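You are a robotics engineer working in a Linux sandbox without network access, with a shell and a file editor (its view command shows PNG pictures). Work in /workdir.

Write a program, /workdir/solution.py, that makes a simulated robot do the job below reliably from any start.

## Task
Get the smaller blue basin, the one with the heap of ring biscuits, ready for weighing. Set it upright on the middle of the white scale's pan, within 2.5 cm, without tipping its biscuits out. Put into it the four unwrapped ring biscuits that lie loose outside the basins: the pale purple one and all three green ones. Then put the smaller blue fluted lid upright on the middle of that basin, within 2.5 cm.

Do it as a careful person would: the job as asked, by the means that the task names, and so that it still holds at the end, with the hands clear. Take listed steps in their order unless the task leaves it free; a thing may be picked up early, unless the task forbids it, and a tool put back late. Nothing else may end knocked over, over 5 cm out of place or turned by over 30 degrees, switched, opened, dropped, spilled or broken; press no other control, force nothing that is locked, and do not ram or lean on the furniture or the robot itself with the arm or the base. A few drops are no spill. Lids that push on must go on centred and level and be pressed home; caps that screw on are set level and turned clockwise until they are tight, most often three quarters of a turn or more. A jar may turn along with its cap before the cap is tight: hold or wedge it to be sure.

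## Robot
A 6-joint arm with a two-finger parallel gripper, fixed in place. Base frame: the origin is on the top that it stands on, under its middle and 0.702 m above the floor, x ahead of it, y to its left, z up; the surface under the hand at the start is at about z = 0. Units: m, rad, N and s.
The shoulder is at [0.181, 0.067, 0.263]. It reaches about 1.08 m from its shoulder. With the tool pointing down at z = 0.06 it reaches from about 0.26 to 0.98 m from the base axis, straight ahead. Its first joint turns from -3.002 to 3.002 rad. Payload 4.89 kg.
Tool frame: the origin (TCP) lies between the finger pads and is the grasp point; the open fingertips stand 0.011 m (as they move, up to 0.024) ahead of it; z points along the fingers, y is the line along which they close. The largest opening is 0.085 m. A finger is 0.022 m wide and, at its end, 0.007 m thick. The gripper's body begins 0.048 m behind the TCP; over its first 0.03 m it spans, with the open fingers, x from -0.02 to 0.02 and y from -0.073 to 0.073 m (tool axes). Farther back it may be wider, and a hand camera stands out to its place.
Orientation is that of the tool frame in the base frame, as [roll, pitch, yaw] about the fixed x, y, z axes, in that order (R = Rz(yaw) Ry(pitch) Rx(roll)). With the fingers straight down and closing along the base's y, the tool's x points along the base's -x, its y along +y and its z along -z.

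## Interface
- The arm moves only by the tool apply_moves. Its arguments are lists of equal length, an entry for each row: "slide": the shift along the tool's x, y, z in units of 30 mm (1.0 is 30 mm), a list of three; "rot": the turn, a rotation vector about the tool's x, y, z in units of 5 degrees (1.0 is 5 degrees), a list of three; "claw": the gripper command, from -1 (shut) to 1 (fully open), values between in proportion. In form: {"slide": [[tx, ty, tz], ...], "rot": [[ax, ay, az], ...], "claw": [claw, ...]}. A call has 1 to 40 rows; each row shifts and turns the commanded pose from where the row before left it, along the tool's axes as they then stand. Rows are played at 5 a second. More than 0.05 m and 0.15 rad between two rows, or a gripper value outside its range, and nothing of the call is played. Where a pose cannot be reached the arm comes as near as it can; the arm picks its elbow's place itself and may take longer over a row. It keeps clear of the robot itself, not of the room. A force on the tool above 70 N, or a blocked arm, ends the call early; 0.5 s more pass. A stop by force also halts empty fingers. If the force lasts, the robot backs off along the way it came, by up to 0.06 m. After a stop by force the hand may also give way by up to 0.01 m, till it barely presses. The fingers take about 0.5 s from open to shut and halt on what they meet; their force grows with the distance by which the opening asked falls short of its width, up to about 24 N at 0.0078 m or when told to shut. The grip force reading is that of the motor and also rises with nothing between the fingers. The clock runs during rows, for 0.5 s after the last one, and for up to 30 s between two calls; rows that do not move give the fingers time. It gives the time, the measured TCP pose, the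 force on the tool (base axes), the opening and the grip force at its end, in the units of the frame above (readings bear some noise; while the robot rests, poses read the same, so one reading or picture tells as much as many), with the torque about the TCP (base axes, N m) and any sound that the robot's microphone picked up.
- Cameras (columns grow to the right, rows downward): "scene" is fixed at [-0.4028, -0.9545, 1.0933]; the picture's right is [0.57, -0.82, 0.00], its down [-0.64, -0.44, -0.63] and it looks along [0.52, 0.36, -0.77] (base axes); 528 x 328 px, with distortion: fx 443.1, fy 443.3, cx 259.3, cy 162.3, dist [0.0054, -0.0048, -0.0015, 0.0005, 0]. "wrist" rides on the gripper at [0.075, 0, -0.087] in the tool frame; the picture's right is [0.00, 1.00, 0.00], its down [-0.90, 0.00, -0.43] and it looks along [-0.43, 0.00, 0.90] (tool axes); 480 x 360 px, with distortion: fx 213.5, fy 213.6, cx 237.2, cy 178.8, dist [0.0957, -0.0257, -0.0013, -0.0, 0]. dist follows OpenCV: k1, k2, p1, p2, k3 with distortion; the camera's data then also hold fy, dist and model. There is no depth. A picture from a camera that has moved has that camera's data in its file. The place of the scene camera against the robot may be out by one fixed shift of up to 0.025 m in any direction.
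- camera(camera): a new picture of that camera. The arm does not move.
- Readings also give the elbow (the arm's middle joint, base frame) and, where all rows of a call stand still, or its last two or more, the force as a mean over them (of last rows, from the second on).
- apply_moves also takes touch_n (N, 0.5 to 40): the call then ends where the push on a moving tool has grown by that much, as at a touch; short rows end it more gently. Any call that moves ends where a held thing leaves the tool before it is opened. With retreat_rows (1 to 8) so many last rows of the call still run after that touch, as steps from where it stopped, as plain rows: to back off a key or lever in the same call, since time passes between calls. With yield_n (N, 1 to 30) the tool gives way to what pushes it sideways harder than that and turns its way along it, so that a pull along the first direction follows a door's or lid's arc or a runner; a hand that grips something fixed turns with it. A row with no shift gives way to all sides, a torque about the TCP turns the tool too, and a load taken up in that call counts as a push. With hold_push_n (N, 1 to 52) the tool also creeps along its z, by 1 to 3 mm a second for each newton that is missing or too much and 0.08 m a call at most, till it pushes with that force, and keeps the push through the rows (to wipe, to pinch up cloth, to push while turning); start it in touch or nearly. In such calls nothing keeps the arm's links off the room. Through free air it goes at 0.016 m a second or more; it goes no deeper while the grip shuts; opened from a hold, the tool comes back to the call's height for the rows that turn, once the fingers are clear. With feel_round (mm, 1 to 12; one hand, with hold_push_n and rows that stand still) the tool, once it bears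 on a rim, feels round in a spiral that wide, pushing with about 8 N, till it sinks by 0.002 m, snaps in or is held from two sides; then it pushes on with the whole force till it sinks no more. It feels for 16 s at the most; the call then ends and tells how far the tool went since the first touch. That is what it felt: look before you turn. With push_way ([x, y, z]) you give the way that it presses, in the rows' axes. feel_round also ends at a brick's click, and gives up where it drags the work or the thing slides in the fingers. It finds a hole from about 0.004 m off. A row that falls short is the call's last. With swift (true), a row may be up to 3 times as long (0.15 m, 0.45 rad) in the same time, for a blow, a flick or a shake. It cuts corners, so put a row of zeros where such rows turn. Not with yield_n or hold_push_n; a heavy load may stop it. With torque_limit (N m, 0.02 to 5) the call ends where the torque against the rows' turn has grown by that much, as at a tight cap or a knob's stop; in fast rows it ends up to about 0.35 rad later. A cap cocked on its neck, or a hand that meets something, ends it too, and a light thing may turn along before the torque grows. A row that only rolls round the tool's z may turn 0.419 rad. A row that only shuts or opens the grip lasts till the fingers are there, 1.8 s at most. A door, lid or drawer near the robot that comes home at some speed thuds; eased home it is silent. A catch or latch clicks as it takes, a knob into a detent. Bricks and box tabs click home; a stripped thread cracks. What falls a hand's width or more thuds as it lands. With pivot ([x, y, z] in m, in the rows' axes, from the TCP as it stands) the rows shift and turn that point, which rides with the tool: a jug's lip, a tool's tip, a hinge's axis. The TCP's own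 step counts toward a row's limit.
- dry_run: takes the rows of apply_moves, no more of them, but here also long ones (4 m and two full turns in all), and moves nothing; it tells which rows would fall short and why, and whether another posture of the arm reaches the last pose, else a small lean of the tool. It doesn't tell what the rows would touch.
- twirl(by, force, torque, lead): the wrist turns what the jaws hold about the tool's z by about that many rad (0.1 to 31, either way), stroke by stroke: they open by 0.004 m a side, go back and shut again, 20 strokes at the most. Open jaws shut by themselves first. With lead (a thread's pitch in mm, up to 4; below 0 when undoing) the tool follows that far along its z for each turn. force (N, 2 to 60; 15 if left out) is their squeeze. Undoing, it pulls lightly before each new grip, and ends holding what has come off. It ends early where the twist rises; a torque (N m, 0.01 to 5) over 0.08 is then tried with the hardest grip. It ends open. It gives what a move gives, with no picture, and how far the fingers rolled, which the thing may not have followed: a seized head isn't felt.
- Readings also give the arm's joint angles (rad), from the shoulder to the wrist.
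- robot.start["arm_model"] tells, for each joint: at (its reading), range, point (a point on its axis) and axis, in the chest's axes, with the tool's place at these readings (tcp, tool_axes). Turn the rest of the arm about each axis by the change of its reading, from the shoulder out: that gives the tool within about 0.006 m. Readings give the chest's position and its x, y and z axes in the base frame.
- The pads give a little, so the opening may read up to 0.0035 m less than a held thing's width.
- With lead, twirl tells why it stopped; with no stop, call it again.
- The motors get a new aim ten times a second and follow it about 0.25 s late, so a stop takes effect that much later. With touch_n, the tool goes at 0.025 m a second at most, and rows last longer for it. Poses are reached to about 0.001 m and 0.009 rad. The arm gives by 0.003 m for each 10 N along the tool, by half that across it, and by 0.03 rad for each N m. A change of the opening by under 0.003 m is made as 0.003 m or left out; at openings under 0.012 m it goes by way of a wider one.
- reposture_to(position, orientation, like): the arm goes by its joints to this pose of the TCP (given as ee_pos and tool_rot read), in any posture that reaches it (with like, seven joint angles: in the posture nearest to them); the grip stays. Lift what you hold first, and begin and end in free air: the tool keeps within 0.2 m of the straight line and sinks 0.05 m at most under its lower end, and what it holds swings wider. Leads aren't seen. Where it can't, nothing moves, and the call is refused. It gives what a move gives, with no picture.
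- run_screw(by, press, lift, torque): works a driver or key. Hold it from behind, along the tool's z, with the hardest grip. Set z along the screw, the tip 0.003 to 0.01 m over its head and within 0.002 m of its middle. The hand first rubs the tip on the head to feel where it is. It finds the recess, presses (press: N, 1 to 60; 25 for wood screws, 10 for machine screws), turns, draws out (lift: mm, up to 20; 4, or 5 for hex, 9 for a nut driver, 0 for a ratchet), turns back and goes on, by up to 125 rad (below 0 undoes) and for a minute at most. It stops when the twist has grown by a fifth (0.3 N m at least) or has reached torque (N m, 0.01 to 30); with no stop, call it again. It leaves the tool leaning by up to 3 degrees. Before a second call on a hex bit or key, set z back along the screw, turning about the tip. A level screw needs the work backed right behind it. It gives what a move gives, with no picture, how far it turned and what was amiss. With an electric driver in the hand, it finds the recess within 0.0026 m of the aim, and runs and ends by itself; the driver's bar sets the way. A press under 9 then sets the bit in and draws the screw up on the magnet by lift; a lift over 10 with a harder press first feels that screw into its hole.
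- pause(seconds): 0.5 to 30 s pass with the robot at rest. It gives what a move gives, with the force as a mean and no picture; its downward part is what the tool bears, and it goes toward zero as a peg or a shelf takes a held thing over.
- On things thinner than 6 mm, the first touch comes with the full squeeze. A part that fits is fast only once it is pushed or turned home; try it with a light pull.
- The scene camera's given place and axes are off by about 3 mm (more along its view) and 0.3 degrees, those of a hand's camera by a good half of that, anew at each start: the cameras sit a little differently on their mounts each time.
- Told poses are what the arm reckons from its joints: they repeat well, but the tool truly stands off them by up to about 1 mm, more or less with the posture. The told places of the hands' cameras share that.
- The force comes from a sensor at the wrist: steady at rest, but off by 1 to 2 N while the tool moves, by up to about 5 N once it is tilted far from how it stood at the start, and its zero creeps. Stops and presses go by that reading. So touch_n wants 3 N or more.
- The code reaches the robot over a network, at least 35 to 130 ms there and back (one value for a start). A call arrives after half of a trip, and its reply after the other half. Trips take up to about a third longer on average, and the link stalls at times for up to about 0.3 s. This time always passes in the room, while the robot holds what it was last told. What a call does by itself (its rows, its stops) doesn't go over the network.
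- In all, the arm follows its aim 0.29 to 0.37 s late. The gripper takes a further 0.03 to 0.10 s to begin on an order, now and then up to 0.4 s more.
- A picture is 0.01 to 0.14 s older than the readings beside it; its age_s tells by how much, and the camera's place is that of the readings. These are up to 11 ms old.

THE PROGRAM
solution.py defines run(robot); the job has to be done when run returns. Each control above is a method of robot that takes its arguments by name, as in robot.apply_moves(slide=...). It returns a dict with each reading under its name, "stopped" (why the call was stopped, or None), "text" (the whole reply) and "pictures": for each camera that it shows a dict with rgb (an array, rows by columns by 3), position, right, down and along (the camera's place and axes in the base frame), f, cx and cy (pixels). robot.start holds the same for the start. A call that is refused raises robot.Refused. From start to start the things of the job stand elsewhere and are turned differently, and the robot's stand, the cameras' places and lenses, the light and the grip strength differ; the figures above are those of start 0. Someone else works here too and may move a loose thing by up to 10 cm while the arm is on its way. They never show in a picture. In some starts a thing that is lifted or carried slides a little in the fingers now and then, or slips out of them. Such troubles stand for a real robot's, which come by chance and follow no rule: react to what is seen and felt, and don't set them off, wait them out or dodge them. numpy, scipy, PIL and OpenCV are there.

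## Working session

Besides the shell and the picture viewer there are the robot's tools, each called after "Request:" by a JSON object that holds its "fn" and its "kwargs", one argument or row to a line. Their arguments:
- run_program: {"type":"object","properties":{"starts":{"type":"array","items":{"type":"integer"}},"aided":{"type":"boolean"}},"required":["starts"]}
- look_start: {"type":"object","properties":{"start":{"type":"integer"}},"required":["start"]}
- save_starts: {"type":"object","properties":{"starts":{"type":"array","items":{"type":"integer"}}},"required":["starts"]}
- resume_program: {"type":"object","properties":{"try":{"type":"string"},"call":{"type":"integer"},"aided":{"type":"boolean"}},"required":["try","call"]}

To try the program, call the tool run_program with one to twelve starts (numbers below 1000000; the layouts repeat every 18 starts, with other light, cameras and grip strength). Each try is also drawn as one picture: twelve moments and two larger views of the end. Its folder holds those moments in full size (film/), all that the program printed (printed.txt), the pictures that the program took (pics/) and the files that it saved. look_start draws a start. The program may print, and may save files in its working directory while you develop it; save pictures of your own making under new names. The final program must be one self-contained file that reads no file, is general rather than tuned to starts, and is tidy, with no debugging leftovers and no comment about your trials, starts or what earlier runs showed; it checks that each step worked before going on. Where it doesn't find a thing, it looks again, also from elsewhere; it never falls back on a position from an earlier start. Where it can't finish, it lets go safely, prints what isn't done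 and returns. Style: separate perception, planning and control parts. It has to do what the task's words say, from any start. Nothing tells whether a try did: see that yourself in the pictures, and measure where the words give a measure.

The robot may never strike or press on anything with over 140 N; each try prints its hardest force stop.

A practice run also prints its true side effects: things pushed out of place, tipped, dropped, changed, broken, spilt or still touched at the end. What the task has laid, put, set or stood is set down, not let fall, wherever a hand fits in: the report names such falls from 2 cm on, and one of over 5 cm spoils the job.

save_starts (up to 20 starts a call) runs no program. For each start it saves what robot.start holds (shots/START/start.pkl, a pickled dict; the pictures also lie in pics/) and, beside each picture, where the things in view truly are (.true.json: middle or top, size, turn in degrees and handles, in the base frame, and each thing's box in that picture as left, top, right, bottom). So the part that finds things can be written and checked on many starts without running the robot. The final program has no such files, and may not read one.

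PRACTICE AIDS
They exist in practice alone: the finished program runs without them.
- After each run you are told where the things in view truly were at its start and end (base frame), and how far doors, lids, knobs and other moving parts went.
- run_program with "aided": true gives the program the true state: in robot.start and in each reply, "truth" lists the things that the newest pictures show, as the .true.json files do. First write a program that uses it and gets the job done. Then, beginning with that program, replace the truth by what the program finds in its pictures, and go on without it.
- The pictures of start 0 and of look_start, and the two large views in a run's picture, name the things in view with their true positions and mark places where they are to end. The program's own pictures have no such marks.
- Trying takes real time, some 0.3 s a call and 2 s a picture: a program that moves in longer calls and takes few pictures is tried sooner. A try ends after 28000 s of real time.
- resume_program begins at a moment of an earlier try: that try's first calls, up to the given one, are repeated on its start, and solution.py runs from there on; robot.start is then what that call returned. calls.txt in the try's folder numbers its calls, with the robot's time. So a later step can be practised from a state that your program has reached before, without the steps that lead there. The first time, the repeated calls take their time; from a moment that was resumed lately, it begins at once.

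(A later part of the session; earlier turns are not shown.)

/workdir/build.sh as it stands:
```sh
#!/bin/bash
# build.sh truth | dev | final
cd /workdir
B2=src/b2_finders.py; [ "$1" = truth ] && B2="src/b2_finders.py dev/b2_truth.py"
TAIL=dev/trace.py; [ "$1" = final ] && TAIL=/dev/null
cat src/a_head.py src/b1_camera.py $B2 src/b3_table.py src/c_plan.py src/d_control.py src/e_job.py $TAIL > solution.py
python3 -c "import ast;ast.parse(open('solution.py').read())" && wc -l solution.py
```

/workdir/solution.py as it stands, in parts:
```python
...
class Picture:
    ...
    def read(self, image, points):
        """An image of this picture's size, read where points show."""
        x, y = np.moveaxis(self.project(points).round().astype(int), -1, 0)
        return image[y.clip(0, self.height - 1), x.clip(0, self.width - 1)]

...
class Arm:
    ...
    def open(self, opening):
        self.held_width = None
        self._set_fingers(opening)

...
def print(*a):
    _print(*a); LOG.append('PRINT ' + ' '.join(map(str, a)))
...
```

Request:
{"fn": "run_program", "kwargs": {
  "starts": [72,74,76,78,81,85],
  "aided": true
}}

```text
start 72: the program ran to its end; ended at 351 s after 224 calls; force stops 0; side effects: none; picture: runs/042_start72/film.png
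truly, at the start (base frame, m): small serving basin middle [0.379, -0.406, 0.034], turned 135.0 degrees; scale pan top [0.16, -0.8, 0.043], turned 16.0 degrees; ring biscuit middle [0.578, -0.38, 0.007], turned -92.0 degrees; ring biscuit middle [0.674, -0.535, 0.008], turned -13.0 degrees; ring biscuit middle [0.187, -0.581, 0.014], turned 149.0 degrees; ring biscuit middle [0.478, -0.485, 0.008], turned 17.0 degrees; small fluted lid middle [0.335, -0.73, 0.028], turned 132.0 degrees; ring biscuit middle [0.376, -0.429, 0.03], turned 149.0 degrees; ring biscuit middle [0.42, -0.403, 0.025], turned 81.0 degrees; ring biscuit middle [0.349, -0.404, 0.026], turned -145.0 degrees; ring biscuit middle [0.394, -0.415, 0.017], turned -118.0 degrees; ring biscuit middle [0.361, -0.452, 0.011], turned -28.0 degrees; ring biscuit middle [0.317, -0.427, 0.019], turned -38.0 degrees; ring biscuit middle [0.369, -0.397, 0.011], turned -74.0 degrees; ring biscuit middle [0.335, -0.412, 0.011], turned 32.0 degrees; ring biscuit middle [0.428, -0.388, 0.011], turned 129.0 degrees
truly, at the end (base frame, m): small serving basin middle [0.156, -0.798, 0.077], turned -165.0 degrees; small fluted lid middle [0.155, -0.799, 0.125], turned -165.0 degrees; scale tare key middle [0.235, -0.874, 0.033], slid to -0.0 (shut 0.0, open 0.002); digital scale middle [0.164, -0.815, 0.024], turned 16.0 degrees; wallet flap middle [0.009, -0.807, 0.026], turned to -0.0 degrees (shut 0.0, open 175.0); rubber scrap middle [0.165, -0.637, 0.008], turned 135.0 degrees; paper receipt middle [0.007, -0.777, 0.019], its own corners [[0.048, -0.759, 0.019], [0.017, -0.733, 0.019], [-0.035, -0.795, 0.019], [-0.004, -0.82, 0.019]], 100% lying open; leather wallet middle [0.005, -0.81, 0.013], turned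 132.0 degrees; ring biscuit packet middle [0.034, -0.925, 0.015], turned 144.0 degrees; ring biscuit packet middle [0.045, -0.965, 0.026], turned -171.0 degrees; phone neck holder middle [0.175, -1.073, 0.015], turned 135.0 degrees; ring biscuit packet middle [-0.016, -0.927, 0.023], turned -172.0 degrees; ring biscuit packet middle [-0.038, -0.892, 0.023], turned 173.0 degrees; four-ring packet middle [0.408, -0.62, 0.012], turned 132.0 degrees; ring biscuit packet middle [-0.029, -0.99, 0.029], turned 169.0 degrees; four-ring packet middle [-0.046, -0.971, 0.014], turned 166.0 degrees
truly, parts that move: scale tare key slides from 0 (shut) to 2 (open) mm: -0 at the start, -0 to -0 on the way, -0 at the end; scale power key slides from 0 (shut) to 2 (open) mm: -0 at the start, -0 to -0 on the way, -0 at the end; wallet flap turns from 0 (shut) to 175 (open) degrees: -0 at the start, -0 to -0 on the way, -0 at the end
The job is done.
calls 224 time 351.1 cpu 66.9

start 74: the program ran to its end; ended at 388 s after 229 calls; force stops 0; side effects: none; picture: runs/042_start74/film.png
truly, at the start (base frame, m): small serving basin middle [0.414, -0.442, 0.034], turned 135.0 degrees; scale pan top [0.195, -0.836, 0.043], turned 16.0 degrees; ring biscuit middle [0.494, -0.571, 0.007], turned -124.0 degrees; ring biscuit middle [0.622, -0.491, 0.008], turned -71.0 degrees; ring biscuit middle [0.239, -0.506, 0.014], turned 114.0 degrees; ring biscuit middle [0.6, -0.421, 0.008], turned -55.0 degrees; small fluted lid middle [0.371, -0.766, 0.028], turned 132.0 degrees; ring biscuit middle [0.455, -0.439, 0.025], turned 81.0 degrees; ring biscuit middle [0.464, -0.424, 0.011], turned 129.0 degrees; ring biscuit middle [0.384, -0.439, 0.026],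 turned -145.0 degrees; ring biscuit middle [0.43, -0.45, 0.017], turned -118.0 degrees; ring biscuit middle [0.404, -0.433, 0.011], turned -74.0 degrees; ring biscuit middle [0.412, -0.465, 0.03], turned 149.0 degrees; ring biscuit middle [0.37, -0.448, 0.011], turned 32.0 degrees; ring biscuit middle [0.352, -0.462, 0.019], turned -38.0 degrees; ring biscuit middle [0.396, -0.488, 0.011], turned -28.0 degrees
truly, at the end (base frame, m): small serving basin middle [0.197, -0.841, 0.077], turned 15.0 degrees; small fluted lid middle [0.196, -0.84, 0.125], turned -165.0 degrees; digital scale middle [0.199, -0.851, 0.024], turned 16.0 degrees; rubber scrap middle [0.2, -0.673, 0.008], turned 135.0 degrees; wallet flap middle [0.044, -0.843, 0.026], turned to -0.0 degrees (shut 0.0, open 175.0); paper receipt middle [0.042, -0.812, 0.019], its own corners [[0.083, -0.794, 0.019], [0.052, -0.769, 0.019], [0.001, -0.83, 0.019], [0.031, -0.856, 0.019]], 100% lying open; leather wallet middle [0.04, -0.846, 0.013], turned 132.0 degrees; ring biscuit packet middle [0.069, -0.96, 0.015], turned 144.0 degrees; ring biscuit packet middle [0.081, -1.001, 0.026], turned -171.0 degrees; four-ring packet middle [0.443, -0.655, 0.012], turned 131.0 degrees; phone neck holder middle [0.211, -1.109, 0.015], turned 135.0 degrees; full carrier bag middle [0.553, -0.686, 0.029], turned 123.0 degrees; crumpled film bag middle [0.131, -0.46, 0.008], its own corners [[0.121, -0.392, 0.008], [0.067, -0.436, 0.009], [0.137, -0.522, 0.007], [0.191, -0.478, 0.007]], 100% lying open; four-ring packet middle [-0.109, -0.899, 0.013], turned 136.0 degrees
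truly, parts that move: scale tare key slides from 0 (shut) to 2 (open) mm: -0 at the start, -0 to -0 on the way, -0 at the end; scale power key slides from 0 (shut) to 2 (open) mm: -0 at the start, -0 to -0 on the way, -0 at the end; wallet flap turns from 0 (shut) to 175 (open) degrees: -0 at the start, -0 to -0 on the way, -0 at the end
The job is done.
calls 229 time 387.6 cpu 96.6

start 76: the program ran to its end; ended at 351 s after 222 calls; force stops 0; side effects: none; picture: runs/042_start76/film.png
truly, at the start (base frame, m): small serving basin middle [0.414, -0.442, 0.034], turned 135.0 degrees; scale pan top [0.195, -0.836, 0.043], turned 16.0 degrees; ring biscuit middle [0.545, -0.523, 0.007], turned -137.0 degrees; ring biscuit middle [0.738, -0.643, 0.008], turned 171.0 degrees; ring biscuit middle [0.236, -0.602, 0.014], turned -126.0 degrees; ring biscuit middle [0.566, -0.335, 0.008], turned -118.0 degrees; small fluted lid middle [0.371, -0.766, 0.028], turned 132.0 degrees; large fluted lid middle [-0.201, -0.635, 0.27], turned 126.0 degrees; spare self-seal bag middle [-0.275, -0.509, 0.25], its own corners [[-0.216, -0.475, 0.249], [-0.278, -0.442, 0.249], [-0.33, -0.539, 0.25], [-0.269, -0.572, 0.251]], 100% lying open; top self-seal bag middle [-0.276, -0.506, 0.252], its own corners [[-0.216, -0.475, 0.251], [-0.275, -0.438, 0.251], [-0.333, -0.532, 0.252], [-0.274, -0.569, 0.252]], 100% lying open; spare self-seal bag middle [-0.276, -0.512, 0.248], its own corners [[-0.218, -0.477, 0.248], [-0.28, -0.444, 0.248], [-0.331, -0.542, 0.248], [-0.269, -0.575, 0.248]], 100% lying open; spare self-seal bag middle [-0.278, -0.508, 0.249], its own corners [[-0.217, -0.479, 0.249], [-0.275, -0.44, 0.248], [-0.336, -0.532, 0.249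], [-0.278, -0.571, 0.249]], 100% lying open; crumpled film bag middle [0.131, -0.46, 0.008], its own corners [[0.121, -0.392, 0.008], [0.067, -0.436, 0.009], [0.137, -0.522, 0.007], [0.191, -0.478, 0.007]], 100% lying open; cloth-covered box middle [-0.33, -0.549, 0.126], turned 135.0 degrees; rubber scrap middle [0.2, -0.673, 0.008], turned 135.0 degrees; paper receipt middle [0.042, -0.812, 0.019], its own corners [[0.083, -0.794, 0.019], [0.052, -0.769, 0.019], [0.001, -0.83, 0.019], [0.031, -0.856, 0.019]], 100% lying open
truly, at the end (base frame, m): small serving basin middle [0.192, -0.839, 0.077], turned -164.0 degrees; small fluted lid middle [0.192, -0.839, 0.125], turned -164.0 degrees; scale tare key middle [0.27, -0.909, 0.033], slid to -0.0 (shut 0.0, open 0.002); digital scale middle [0.199, -0.851, 0.024], turned 16.0 degrees; wallet flap middle [0.044, -0.843, 0.026], turned to -0.0 degrees (shut 0.0, open 175.0); rubber scrap middle [0.2, -0.673, 0.008], turned 135.0 degrees; paper receipt middle [0.042, -0.812, 0.019], its own corners [[0.083, -0.794, 0.019], [0.052, -0.769, 0.019], [0.001, -0.83, 0.019], [0.031, -0.856, 0.019]], 100% lying open; leather wallet middle [0.04, -0.846, 0.013], turned 132.0 degrees; ring biscuit packet middle [0.069, -0.96, 0.015], turned 144.0 degrees; ring biscuit packet middle [0.081, -1.001, 0.026], turned -171.0 degrees; phone neck holder middle [0.211, -1.109, 0.015], turned 135.0 degrees; ring biscuit packet middle [0.019, -0.962, 0.023], turned -172.0 degrees; ring biscuit packet middle [0.003, -1.036, 0.045], turned -128.0 degrees; four-ring packet middle [0.444, -0.655, 0.012], turned 132.0 degrees; ring biscuit packet middle [0.007, -1.026, 0.029], turned 169.0 degrees; four-ring packet middle [-0.041, -0.976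, 0.03], turned 156.0 degrees
truly, parts that move: wallet flap turns from 0 (shut) to 175 (open) degrees: -0 at the start, -0 to -0 on the way, -0 at the end; scale tare key slides from 0 (shut) to 2 (open) mm: -0 at the start, -0 to -0 on the way, -0 at the end
The job is done.
calls 222 time 350.8 cpu 70.1

start 78: the program ran to its end; ended at 369 s after 225 calls; force stops 0; side effects: none; picture: runs/042_start78/film.png
truly, at the start (base frame, m): small serving basin middle [0.555, -0.02, 0.034], turned 180.0 degrees; scale pan top [0.679, -0.453, 0.043], turned 61.0 degrees; ring biscuit middle [0.675, 0.022, 0.007], turned -156.0 degrees; ring biscuit middle [0.797, 0.095, 0.008], turned -68.0 degrees; ring biscuit middle [0.344, -0.302, 0.014], turned -123.0 degrees; ring biscuit middle [0.602, 0.161, 0.008], turned -43.0 degrees; small fluted lid middle [0.753, -0.28, 0.028], turned 177.0 degrees; crumpled film bag middle [0.368, -0.233, 0.008], its own corners [[0.313, -0.192, 0.008], [0.306, -0.261, 0.009], [0.416, -0.273, 0.007], [0.423, -0.203, 0.007]], 100% lying open; ring biscuit middle [0.526, -0.078, 0.019], turned 7.0 degrees; ring biscuit middle [0.532, -0.039, 0.026], turned -100.0 degrees; ring biscuit middle [0.529, -0.055, 0.011], turned 77.0 degrees; ring biscuit middle [0.57, -0.038, 0.03], turned -166.0 degrees; ring biscuit middle [0.575, -0.065, 0.011], turned 17.0 degrees; ring biscuit middle [0.542, -0.021, 0.011], turned -29.0 degrees; ring biscuit middle [0.572, -0.015, 0.017], turned -73.0 degrees; ring biscuit middle [0.582, 0.012, 0.025], turned 126.0 degrees
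truly, at the end (base frame, m): small serving basin middle [0.681, -0.456, 0.077], turned -119.0 degrees; small fluted lid middle [0.682, -0.457, 0.125], turned -119.0 degrees; scale tare key middle [0.784, -0.452, 0.033], slid to -0.0 (shut 0.0, open 0.002); digital scale middle [0.692, -0.461, 0.024], turned 61.0 degrees; wallet flap middle [0.577, -0.565, 0.026], turned to -0.0 degrees (shut 0.0, open 175.0); rubber scrap middle [0.567, -0.335, 0.008], turned 180.0 degrees; paper receipt middle [0.554, -0.545, 0.019], its own corners [[0.57, -0.503, 0.019], [0.53, -0.507, 0.019], [0.537, -0.587, 0.019], [0.577, -0.583, 0.019]], 100% lying open; leather wallet middle [0.576, -0.57, 0.013], turned 177.0 degrees; ring biscuit packet middle [0.678, -0.63, 0.015], turned -171.0 degrees; ring biscuit packet middle [0.715, -0.651, 0.026], turned -126.0 degrees; phone neck holder middle [0.883, -0.635, 0.015], turned 180.0 degrees; ring biscuit packet middle [0.644, -0.667, 0.023], turned -127.0 degrees; ring biscuit packet middle [0.604, -0.658, 0.023], turned -142.0 degrees; four-ring packet middle [0.727, -0.151, 0.012], turned 176.0 degrees; ring biscuit packet middle [0.684, -0.731, 0.045], turned -83.0 degrees; ring biscuit packet middle [0.68, -0.721, 0.029], turned -146.0 degrees
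truly, parts that move: scale tare key slides from 0 (shut) to 2 (open) mm: -0 at the start, -0 to -0 on the way, -0 at the end; scale power key slides from 0 (shut) to 2 (open) mm: -0 at the start, -0 to -0 on the way, -0 at the end; wallet flap turns from 0 (shut) to 175 (open) degrees: -0 at the start, -0 to -0 on the way, -0 at the end
The job is done.
calls 225 time 369.0 cpu 70.0

start 81: the program ran to its end; ended at 353 s after 219 calls; force stops 0; side effects: none; picture: runs/042_start81/film.png
truly, at the start (base frame, m): small serving basin middle [0.379, -0.406, 0.034], turned 135.0 degrees; scale pan top [0.16, -0.8, 0.043], turned 16.0 degrees; ring biscuit middle [0.512, -0.29, 0.007], turned -2.0 degrees; ring biscuit middle [0.526, -0.455, 0.008], turned -49.0 degrees; ring biscuit middle [0.211, -0.535, 0.014], turned 8.0 degrees; ring biscuit middle [0.575, -0.407, 0.008], turned 113.0 degrees; small fluted lid middle [0.335, -0.73, 0.028], turned 132.0 degrees; large fluted lid middle [-0.237, -0.6, 0.27], turned 126.0 degrees; rubber scrap middle [0.165, -0.637, 0.008], turned 135.0 degrees; crumpled film bag middle [0.096, -0.424, 0.008], its own corners [[0.086, -0.357, 0.008], [0.032, -0.401, 0.009], [0.101, -0.487, 0.007], [0.156, -0.443, 0.007]], 100% lying open; top peel-off strip middle [-0.285, -0.428, 0.251], its own corners [[-0.254, -0.444, 0.252], [-0.313, -0.407, 0.251], [-0.317, -0.413, 0.251], [-0.257, -0.45, 0.252]], 100% lying open; paper receipt middle [0.007, -0.777, 0.019], its own corners [[0.048, -0.759, 0.019], [0.017, -0.733, 0.019], [-0.035, -0.795, 0.019], [-0.004, -0.82, 0.019]], 100% lying open; spare self-seal bag middle [-0.31, -0.474, 0.25], its own corners [[-0.252, -0.44, 0.249], [-0.313,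 -0.406, 0.249], [-0.366, -0.503, 0.25], [-0.304, -0.537, 0.251]], 100% lying open; spare self-seal bag middle [-0.311, -0.477, 0.248], its own corners [[-0.253, -0.441, 0.248], [-0.316, -0.409, 0.248], [-0.367, -0.507, 0.248], [-0.304, -0.539, 0.248]], 100% lying open; top self-seal bag middle [-0.311, -0.471, 0.252], its own corners [[-0.251, -0.44, 0.251], [-0.311, -0.403, 0.251], [-0.369, -0.497, 0.252], [-0.309, -0.534, 0.252]], 100% lying open; spare self-seal bag middle [-0.313, -0.48, 0.246], its own corners [[-0.256, -0.443, 0.246], [-0.319, -0.412, 0.246], [-0.367, -0.511, 0.246], [-0.304, -0.542, 0.247]], 100% lying open
truly, at the end (base frame, m): small serving basin middle [0.157, -0.805, 0.077], turned -164.0 degrees; small fluted lid middle [0.156, -0.805, 0.125], turned -164.0 degrees; scale tare key middle [0.235, -0.874, 0.033], slid to -0.0 (shut 0.0, open 0.002); digital scale middle [0.164, -0.815, 0.024], turned 16.0 degrees; wallet flap middle [0.009, -0.807, 0.026], turned to -0.0 degrees (shut 0.0, open 175.0); rubber scrap middle [0.165, -0.637, 0.008], turned 135.0 degrees; paper receipt middle [0.007, -0.777, 0.019], its own corners [[0.048, -0.759, 0.019], [0.017, -0.733, 0.019], [-0.035, -0.795, 0.019], [-0.004, -0.82, 0.019]], 100% lying open; ring biscuit packet middle [0.034, -0.925, 0.015], turned 144.0 degrees; leather wallet middle [0.005, -0.81, 0.013], turned 132.0 degrees; ring biscuit packet middle [0.045, -0.965, 0.026], turned -171.0 degrees; phone neck holder middle [0.175, -1.073, 0.015], turned 135.0 degrees; ring biscuit packet middle [-0.016, -0.927, 0.023], turned -172.0 degrees; ring biscuit packet middle [-0.038, -0.892, 0.023], turned 173.0 degrees; ring biscuit packet middle [-0.033, -1.001, 0.045], turned -128.0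 degrees; ring biscuit packet middle [-0.029, -0.99, 0.029], turned 169.0 degrees; four-ring packet middle [0.41, -0.618, 0.012], turned 130.0 degrees
truly, parts that move: scale tare key slides from 0 (shut) to 2 (open) mm: -0 at the start, -0 to -0 on the way, -0 at the end; scale power key slides from 0 (shut) to 2 (open) mm: -0 at the start, -0 to -0 on the way, -0 at the end; wallet flap turns from 0 (shut) to 175 (open) degrees: -0 at the start, -0 to -0 on the way, -0 at the end
The job is done.
calls 219 time 352.4 cpu 61.5

start 85: the program ran to its end; ended at 348 s after 218 calls; force stops 0; side effects: none; picture: runs/042_start85/film.png
truly, at the start (base frame, m): small serving basin middle [0.379, -0.406, 0.034], turned 135.0 degrees; scale pan top [0.16, -0.8, 0.043], turned 16.0 degrees; ring biscuit middle [0.444, -0.519, 0.007], turned -159.0 degrees; ring biscuit middle [0.659, -0.503, 0.008], turned 7.0 degrees; ring biscuit middle [0.163, -0.505, 0.014], turned 83.0 degrees; ring biscuit middle [0.564, -0.406, 0.008], turned 62.0 degrees; small fluted lid middle [0.335, -0.73, 0.028], turned 132.0 degrees; ring biscuit middle [0.42, -0.403, 0.025], turned 81.0 degrees; ring biscuit middle [0.428, -0.388, 0.011], turned 129.0 degrees; ring biscuit middle [0.349, -0.404, 0.026], turned -145.0 degrees; ring biscuit middle [0.394, -0.415, 0.017], turned -118.0 degrees; ring biscuit middle [0.369, -0.397, 0.011], turned -74.0 degrees; ring biscuit middle [0.376, -0.429, 0.03], turned 149.0 degrees; ring biscuit middle [0.335, -0.412, 0.011], turned 32.0 degrees; ring biscuit middle [0.317, -0.427, 0.019], turned -38.0 degrees; ring biscuit middle [0.361, -0.452, 0.011], turned -28.0 degrees
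truly, at the end (base frame, m): small serving basin middle [0.158, -0.803, 0.077], turned -163.0 degrees; small fluted lid middle [0.157, -0.803, 0.125], turned -163.0 degrees; digital scale middle [0.162, -0.816, 0.024], turned 17.0 degrees; scale power key middle [0.134, -0.904, 0.033], slid to -0.0 (shut 0.0, open 0.002); wallet flap middle [0.009, -0.807, 0.026], turned to -0.0 degrees (shut 0.0, open 175.0); rubber scrap middle [0.165, -0.637, 0.008], turned 135.0 degrees; paper receipt middle [0.007, -0.777, 0.019], its own corners [[0.048, -0.759, 0.019], [0.017, -0.733, 0.019], [-0.035, -0.795, 0.019], [-0.004, -0.82, 0.019]], 100% lying open; ring biscuit packet middle [0.034, -0.925, 0.015], turned 144.0 degrees; ring biscuit packet middle [0.045, -0.965, 0.026], turned -171.0 degrees; leather wallet middle [0.005, -0.81, 0.013], turned 132.0 degrees; phone neck holder middle [0.175, -1.073, 0.015], turned 135.0 degrees; ring biscuit packet middle [-0.016, -0.927, 0.023], turned -172.0 degrees; four-ring packet middle [0.407, -0.62, 0.012], turned 129.0 degrees; full carrier bag middle [0.515, -0.652, 0.029], turned 123.0 degrees; ring biscuit packet middle [-0.001, -1.092, 0.015], turned 149.0 degrees
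truly, parts that move: scale tare key slides from 0 (shut) to 2 (open) mm: -0 at the start, -0 to -0 on the way, -0 at the end; scale power key slides from 0 (shut) to 2 (open) mm: -0 at the start, -0 to -0 on the way, -0 at the end; wallet flap turns from 0 (shut) to 175 (open) degrees: -0 at the start, -0 to -0 on the way, -0 at the end
The job is done.
calls 218 time 348.2 cpu 53.6
```

```bash
cd /workdir && python3 dev/report.py 042 && python3 dev/grips.py 042
```

```text
== 042_start72 lid tries 1 dry 0
   confirm scale (0.6s): [ 0.1589 -0.7984  0.043 ] yaw 16.0 tilt 0.0 match 0.98 err [-1.1  1.6 -0. ] dyaw 0.0
    rings seen in basin 13 grips [0.0359, 0.0373, 0.034, 0.0356] [4.3, 5.8, 5.7, 4.2]
== 042_start74 lid tries 1 dry 0
   confirm scale (0.5s): [ 0.192 -0.835  0.043] yaw 15.8 tilt 0.0 match 0.97 err [-3.  1.  0.] dyaw -0.2
    rings seen in basin 13 grips [0.0364, 0.0332, 0.036, 0.0368] [4.6, 5.0, 4.6, 6.9]
== 042_start76 lid tries 1 dry 0
   confirm scale (0.7s): [ 0.1959 -0.8321  0.043 ] yaw 16.3 tilt 0.0 match 0.98 err [0.9 3.9 0. ] dyaw 0.3
    rings seen in basin 13 grips [0.034, 0.0364, 0.0367, 0.0364] [10.6, 7.2, 11.2, 7.0]
== 042_start78 lid tries 1 dry 0
   confirm scale (0.4s): [ 0.6771 -0.4508  0.043 ] yaw 61.0 tilt 0.0 match 0.92 err [-1.9  2.2  0. ] dyaw -0.0
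    rings seen in basin 13 grips [0.0367, 0.0336, 0.036, 0.0364] [6.5, 3.7, 2.9, 5.2]
== 042_start81 lid tries 1 dry 0
   confirm scale (0.5s): [ 0.1621 -0.7975  0.043 ] yaw 16.4 tilt 0.0 match 0.97 err [2.1 2.5 0. ] dyaw 0.4
    rings seen in basin 13 grips [0.0367, 0.0339, 0.0367, 0.0367] [8.5, 8.5, 9.5, 11.0]
== 042_start85 lid tries 1 dry 0
   confirm scale (0.7s): [ 0.1582 -0.7991  0.043 ] yaw 16.5 tilt 0.0 match 0.98 err [-1.8  0.9 -0. ] dyaw 0.5
    rings seen in basin 13 grips [0.0359, 0.0341, 0.0364, 0.0364] [7.0, 7.1, 7.7, 7.7]
((34.0), (34.0), (14.0)) 49 042_start74 26.9 0 0.3 []
((34.0), (34.0), (14.0)) 62 042_start72 21.1 0 1.3 []
((34.0), (34.0), (14.0)) 114 042_start85 25.8 0 2.3 []
((34.0), (34.0), (14.0)) 141 042_start78 22.8 0 -1.2 []
((34.0), (34.0), (14.0)) 152 042_start76 45.3 0 -0.3 []
((34.0), (34.0), (14.0)) 152 042_start81 31.5 0 -0.9 []
((37.0), (37.0), (15.0)) 4 042_start81 31.5 0 -1.6 []
((37.0), (37.0), (15.0)) 7 042_start81 31.5 0 -1.3 []
((37.0), (37.0), (15.0)) 8 042_start78 22.8 0 1.0 []
((37.0), (37.0), (15.0)) 11 042_start74 26.9 0 1.3 []
((37.0), (37.0), (15.0)) 37 042_start81 31.5 0 -0.7 []
((37.0), (37.0), (15.0)) 39 042_start76 45.3 8 -0.1 []
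((37.0), (37.0), (15.0)) 46 042_start72 21.1 0 0.4 []
((37.0), (37.0), (15.0)) 51 042_start76 45.3 0 -0.2 []
((37.0), (37.0), (15.0)) 52 042_start85 25.8 1 2.7 []
((37.0), (37.0), (15.0)) 58 042_start76 45.3 0 -0.1 []
((37.0), (37.0), (15.0)) 81 042_start74 26.9 0 -0.1 []
((37.0), (37.0), (15.0)) 118 042_start72 21.1 0 1.6 []
((37.0), (37.0), (15.0)) 133 042_start78 22.8 -16 -0.2 []
((37.0), (37.0), (15.0)) 133 042_start85 25.8 0 3.1 []
((37.0), (37.0), (15.0)) 143 042_start85 25.8 0 3.1 []
((37.0), (37.0), (15.0)) 153 042_start78 22.8 0 0.6 []
((37.0), (37.0), (15.0)) 163 042_start72 21.1 0 1.7 []
((37.0), (37.0), (15.0)) 175 042_start74 26.9 0 1.1 []
```

View /workdir/runs/042_start85/film.png

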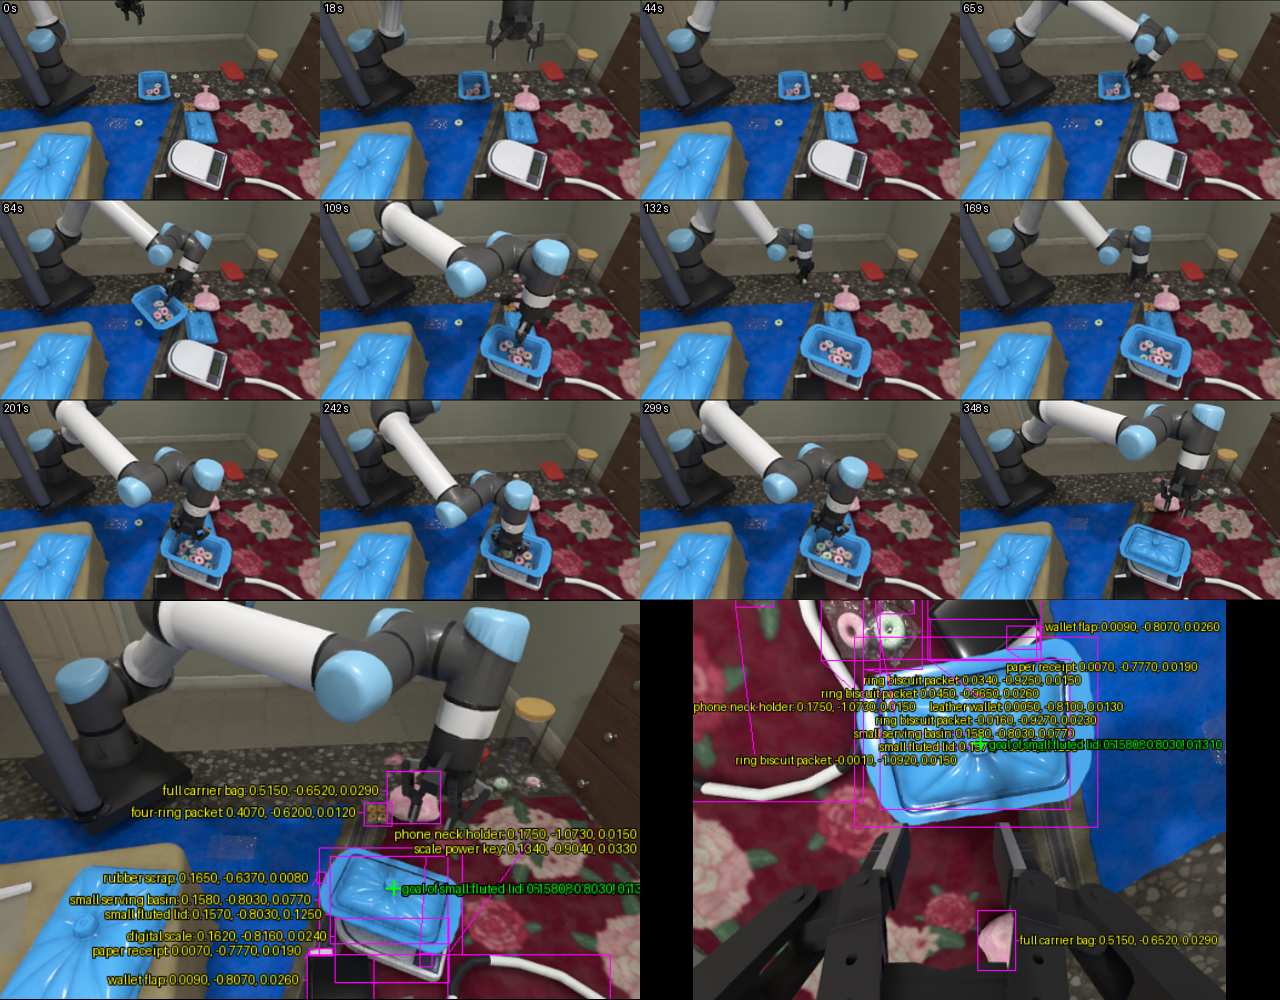

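```bash
cd /workdir && ./build.sh final && awk 'length>120{print FILENAME": "FNR}' solution.py; python3 -m pyflakes solution.py 2>&1 | head; python3 - <<'E'
import ast,re,collections
src=open('solution.py').read(); t=ast.parse(src)
names=set()
for n in ast.walk(t):
    if isinstance(n,(ast.FunctionDef,ast.ClassDef)): names.add(n.name)
    if isinstance(n,ast.Name) and isinstance(n.ctx,ast.Store): names.add(n.id)
    if isinstance(n,ast.Attribute) and isinstance(n.ctx,ast.Store): names.add(n.attr)
    if isinstance(n,ast.arg): names.add(n.arg)
    if isinstance(n,ast.alias): names.add((n.asname or n.name))
print([x for x in sorted(names) if len(re.findall(r'\b'+re.escape(x)+r'\b',src))<2])
# locals stored but never loaded
for f in ast.walk(t):
    if isinstance(f,ast.FunctionDef):
        st={n.id for n in ast.walk(f) if isinstance(n,ast.Name) and isinstance(n.ctx,ast.Store)}|{a.arg for a in f.args.args}
        ld={n.id for n in ast.walk(f) if isinstance(n,ast.Name) and isinstance(n.ctx,ast.Load)}
        u=st-ld-{'_','self','cls'}
        if u: print(f.name,u)
E
grep -n -i -E "open\(|truth|pickle|trial|debug|start [0-9]|print\(" solution.py
```

```text
1692 solution.py
python3.13: No module named pyflakes
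['__matmul__', 'run']
1184:    def open(self, opening):
1474:        self.arm.open(self.BASIN_OPENING)
1488:        self.arm.open(self.RING_OPENING)
1518:        self.arm.open(self.LID_OPENING)
1541:                print(f"While letting go, {setback}.")
1591:        self.arm.open(opening)
1633:                    print("The job is done.")
1639:        print(f"Stopped, as {reason}. Not done: {'; '.join(step[0] for step in self.steps[self.steps_done:])}.")
1650:            print(f"Looking again, as {setback}.")
1677:            print("What slipped by the basin lies nowhere outside it, so it is taken to have fallen in.")
```

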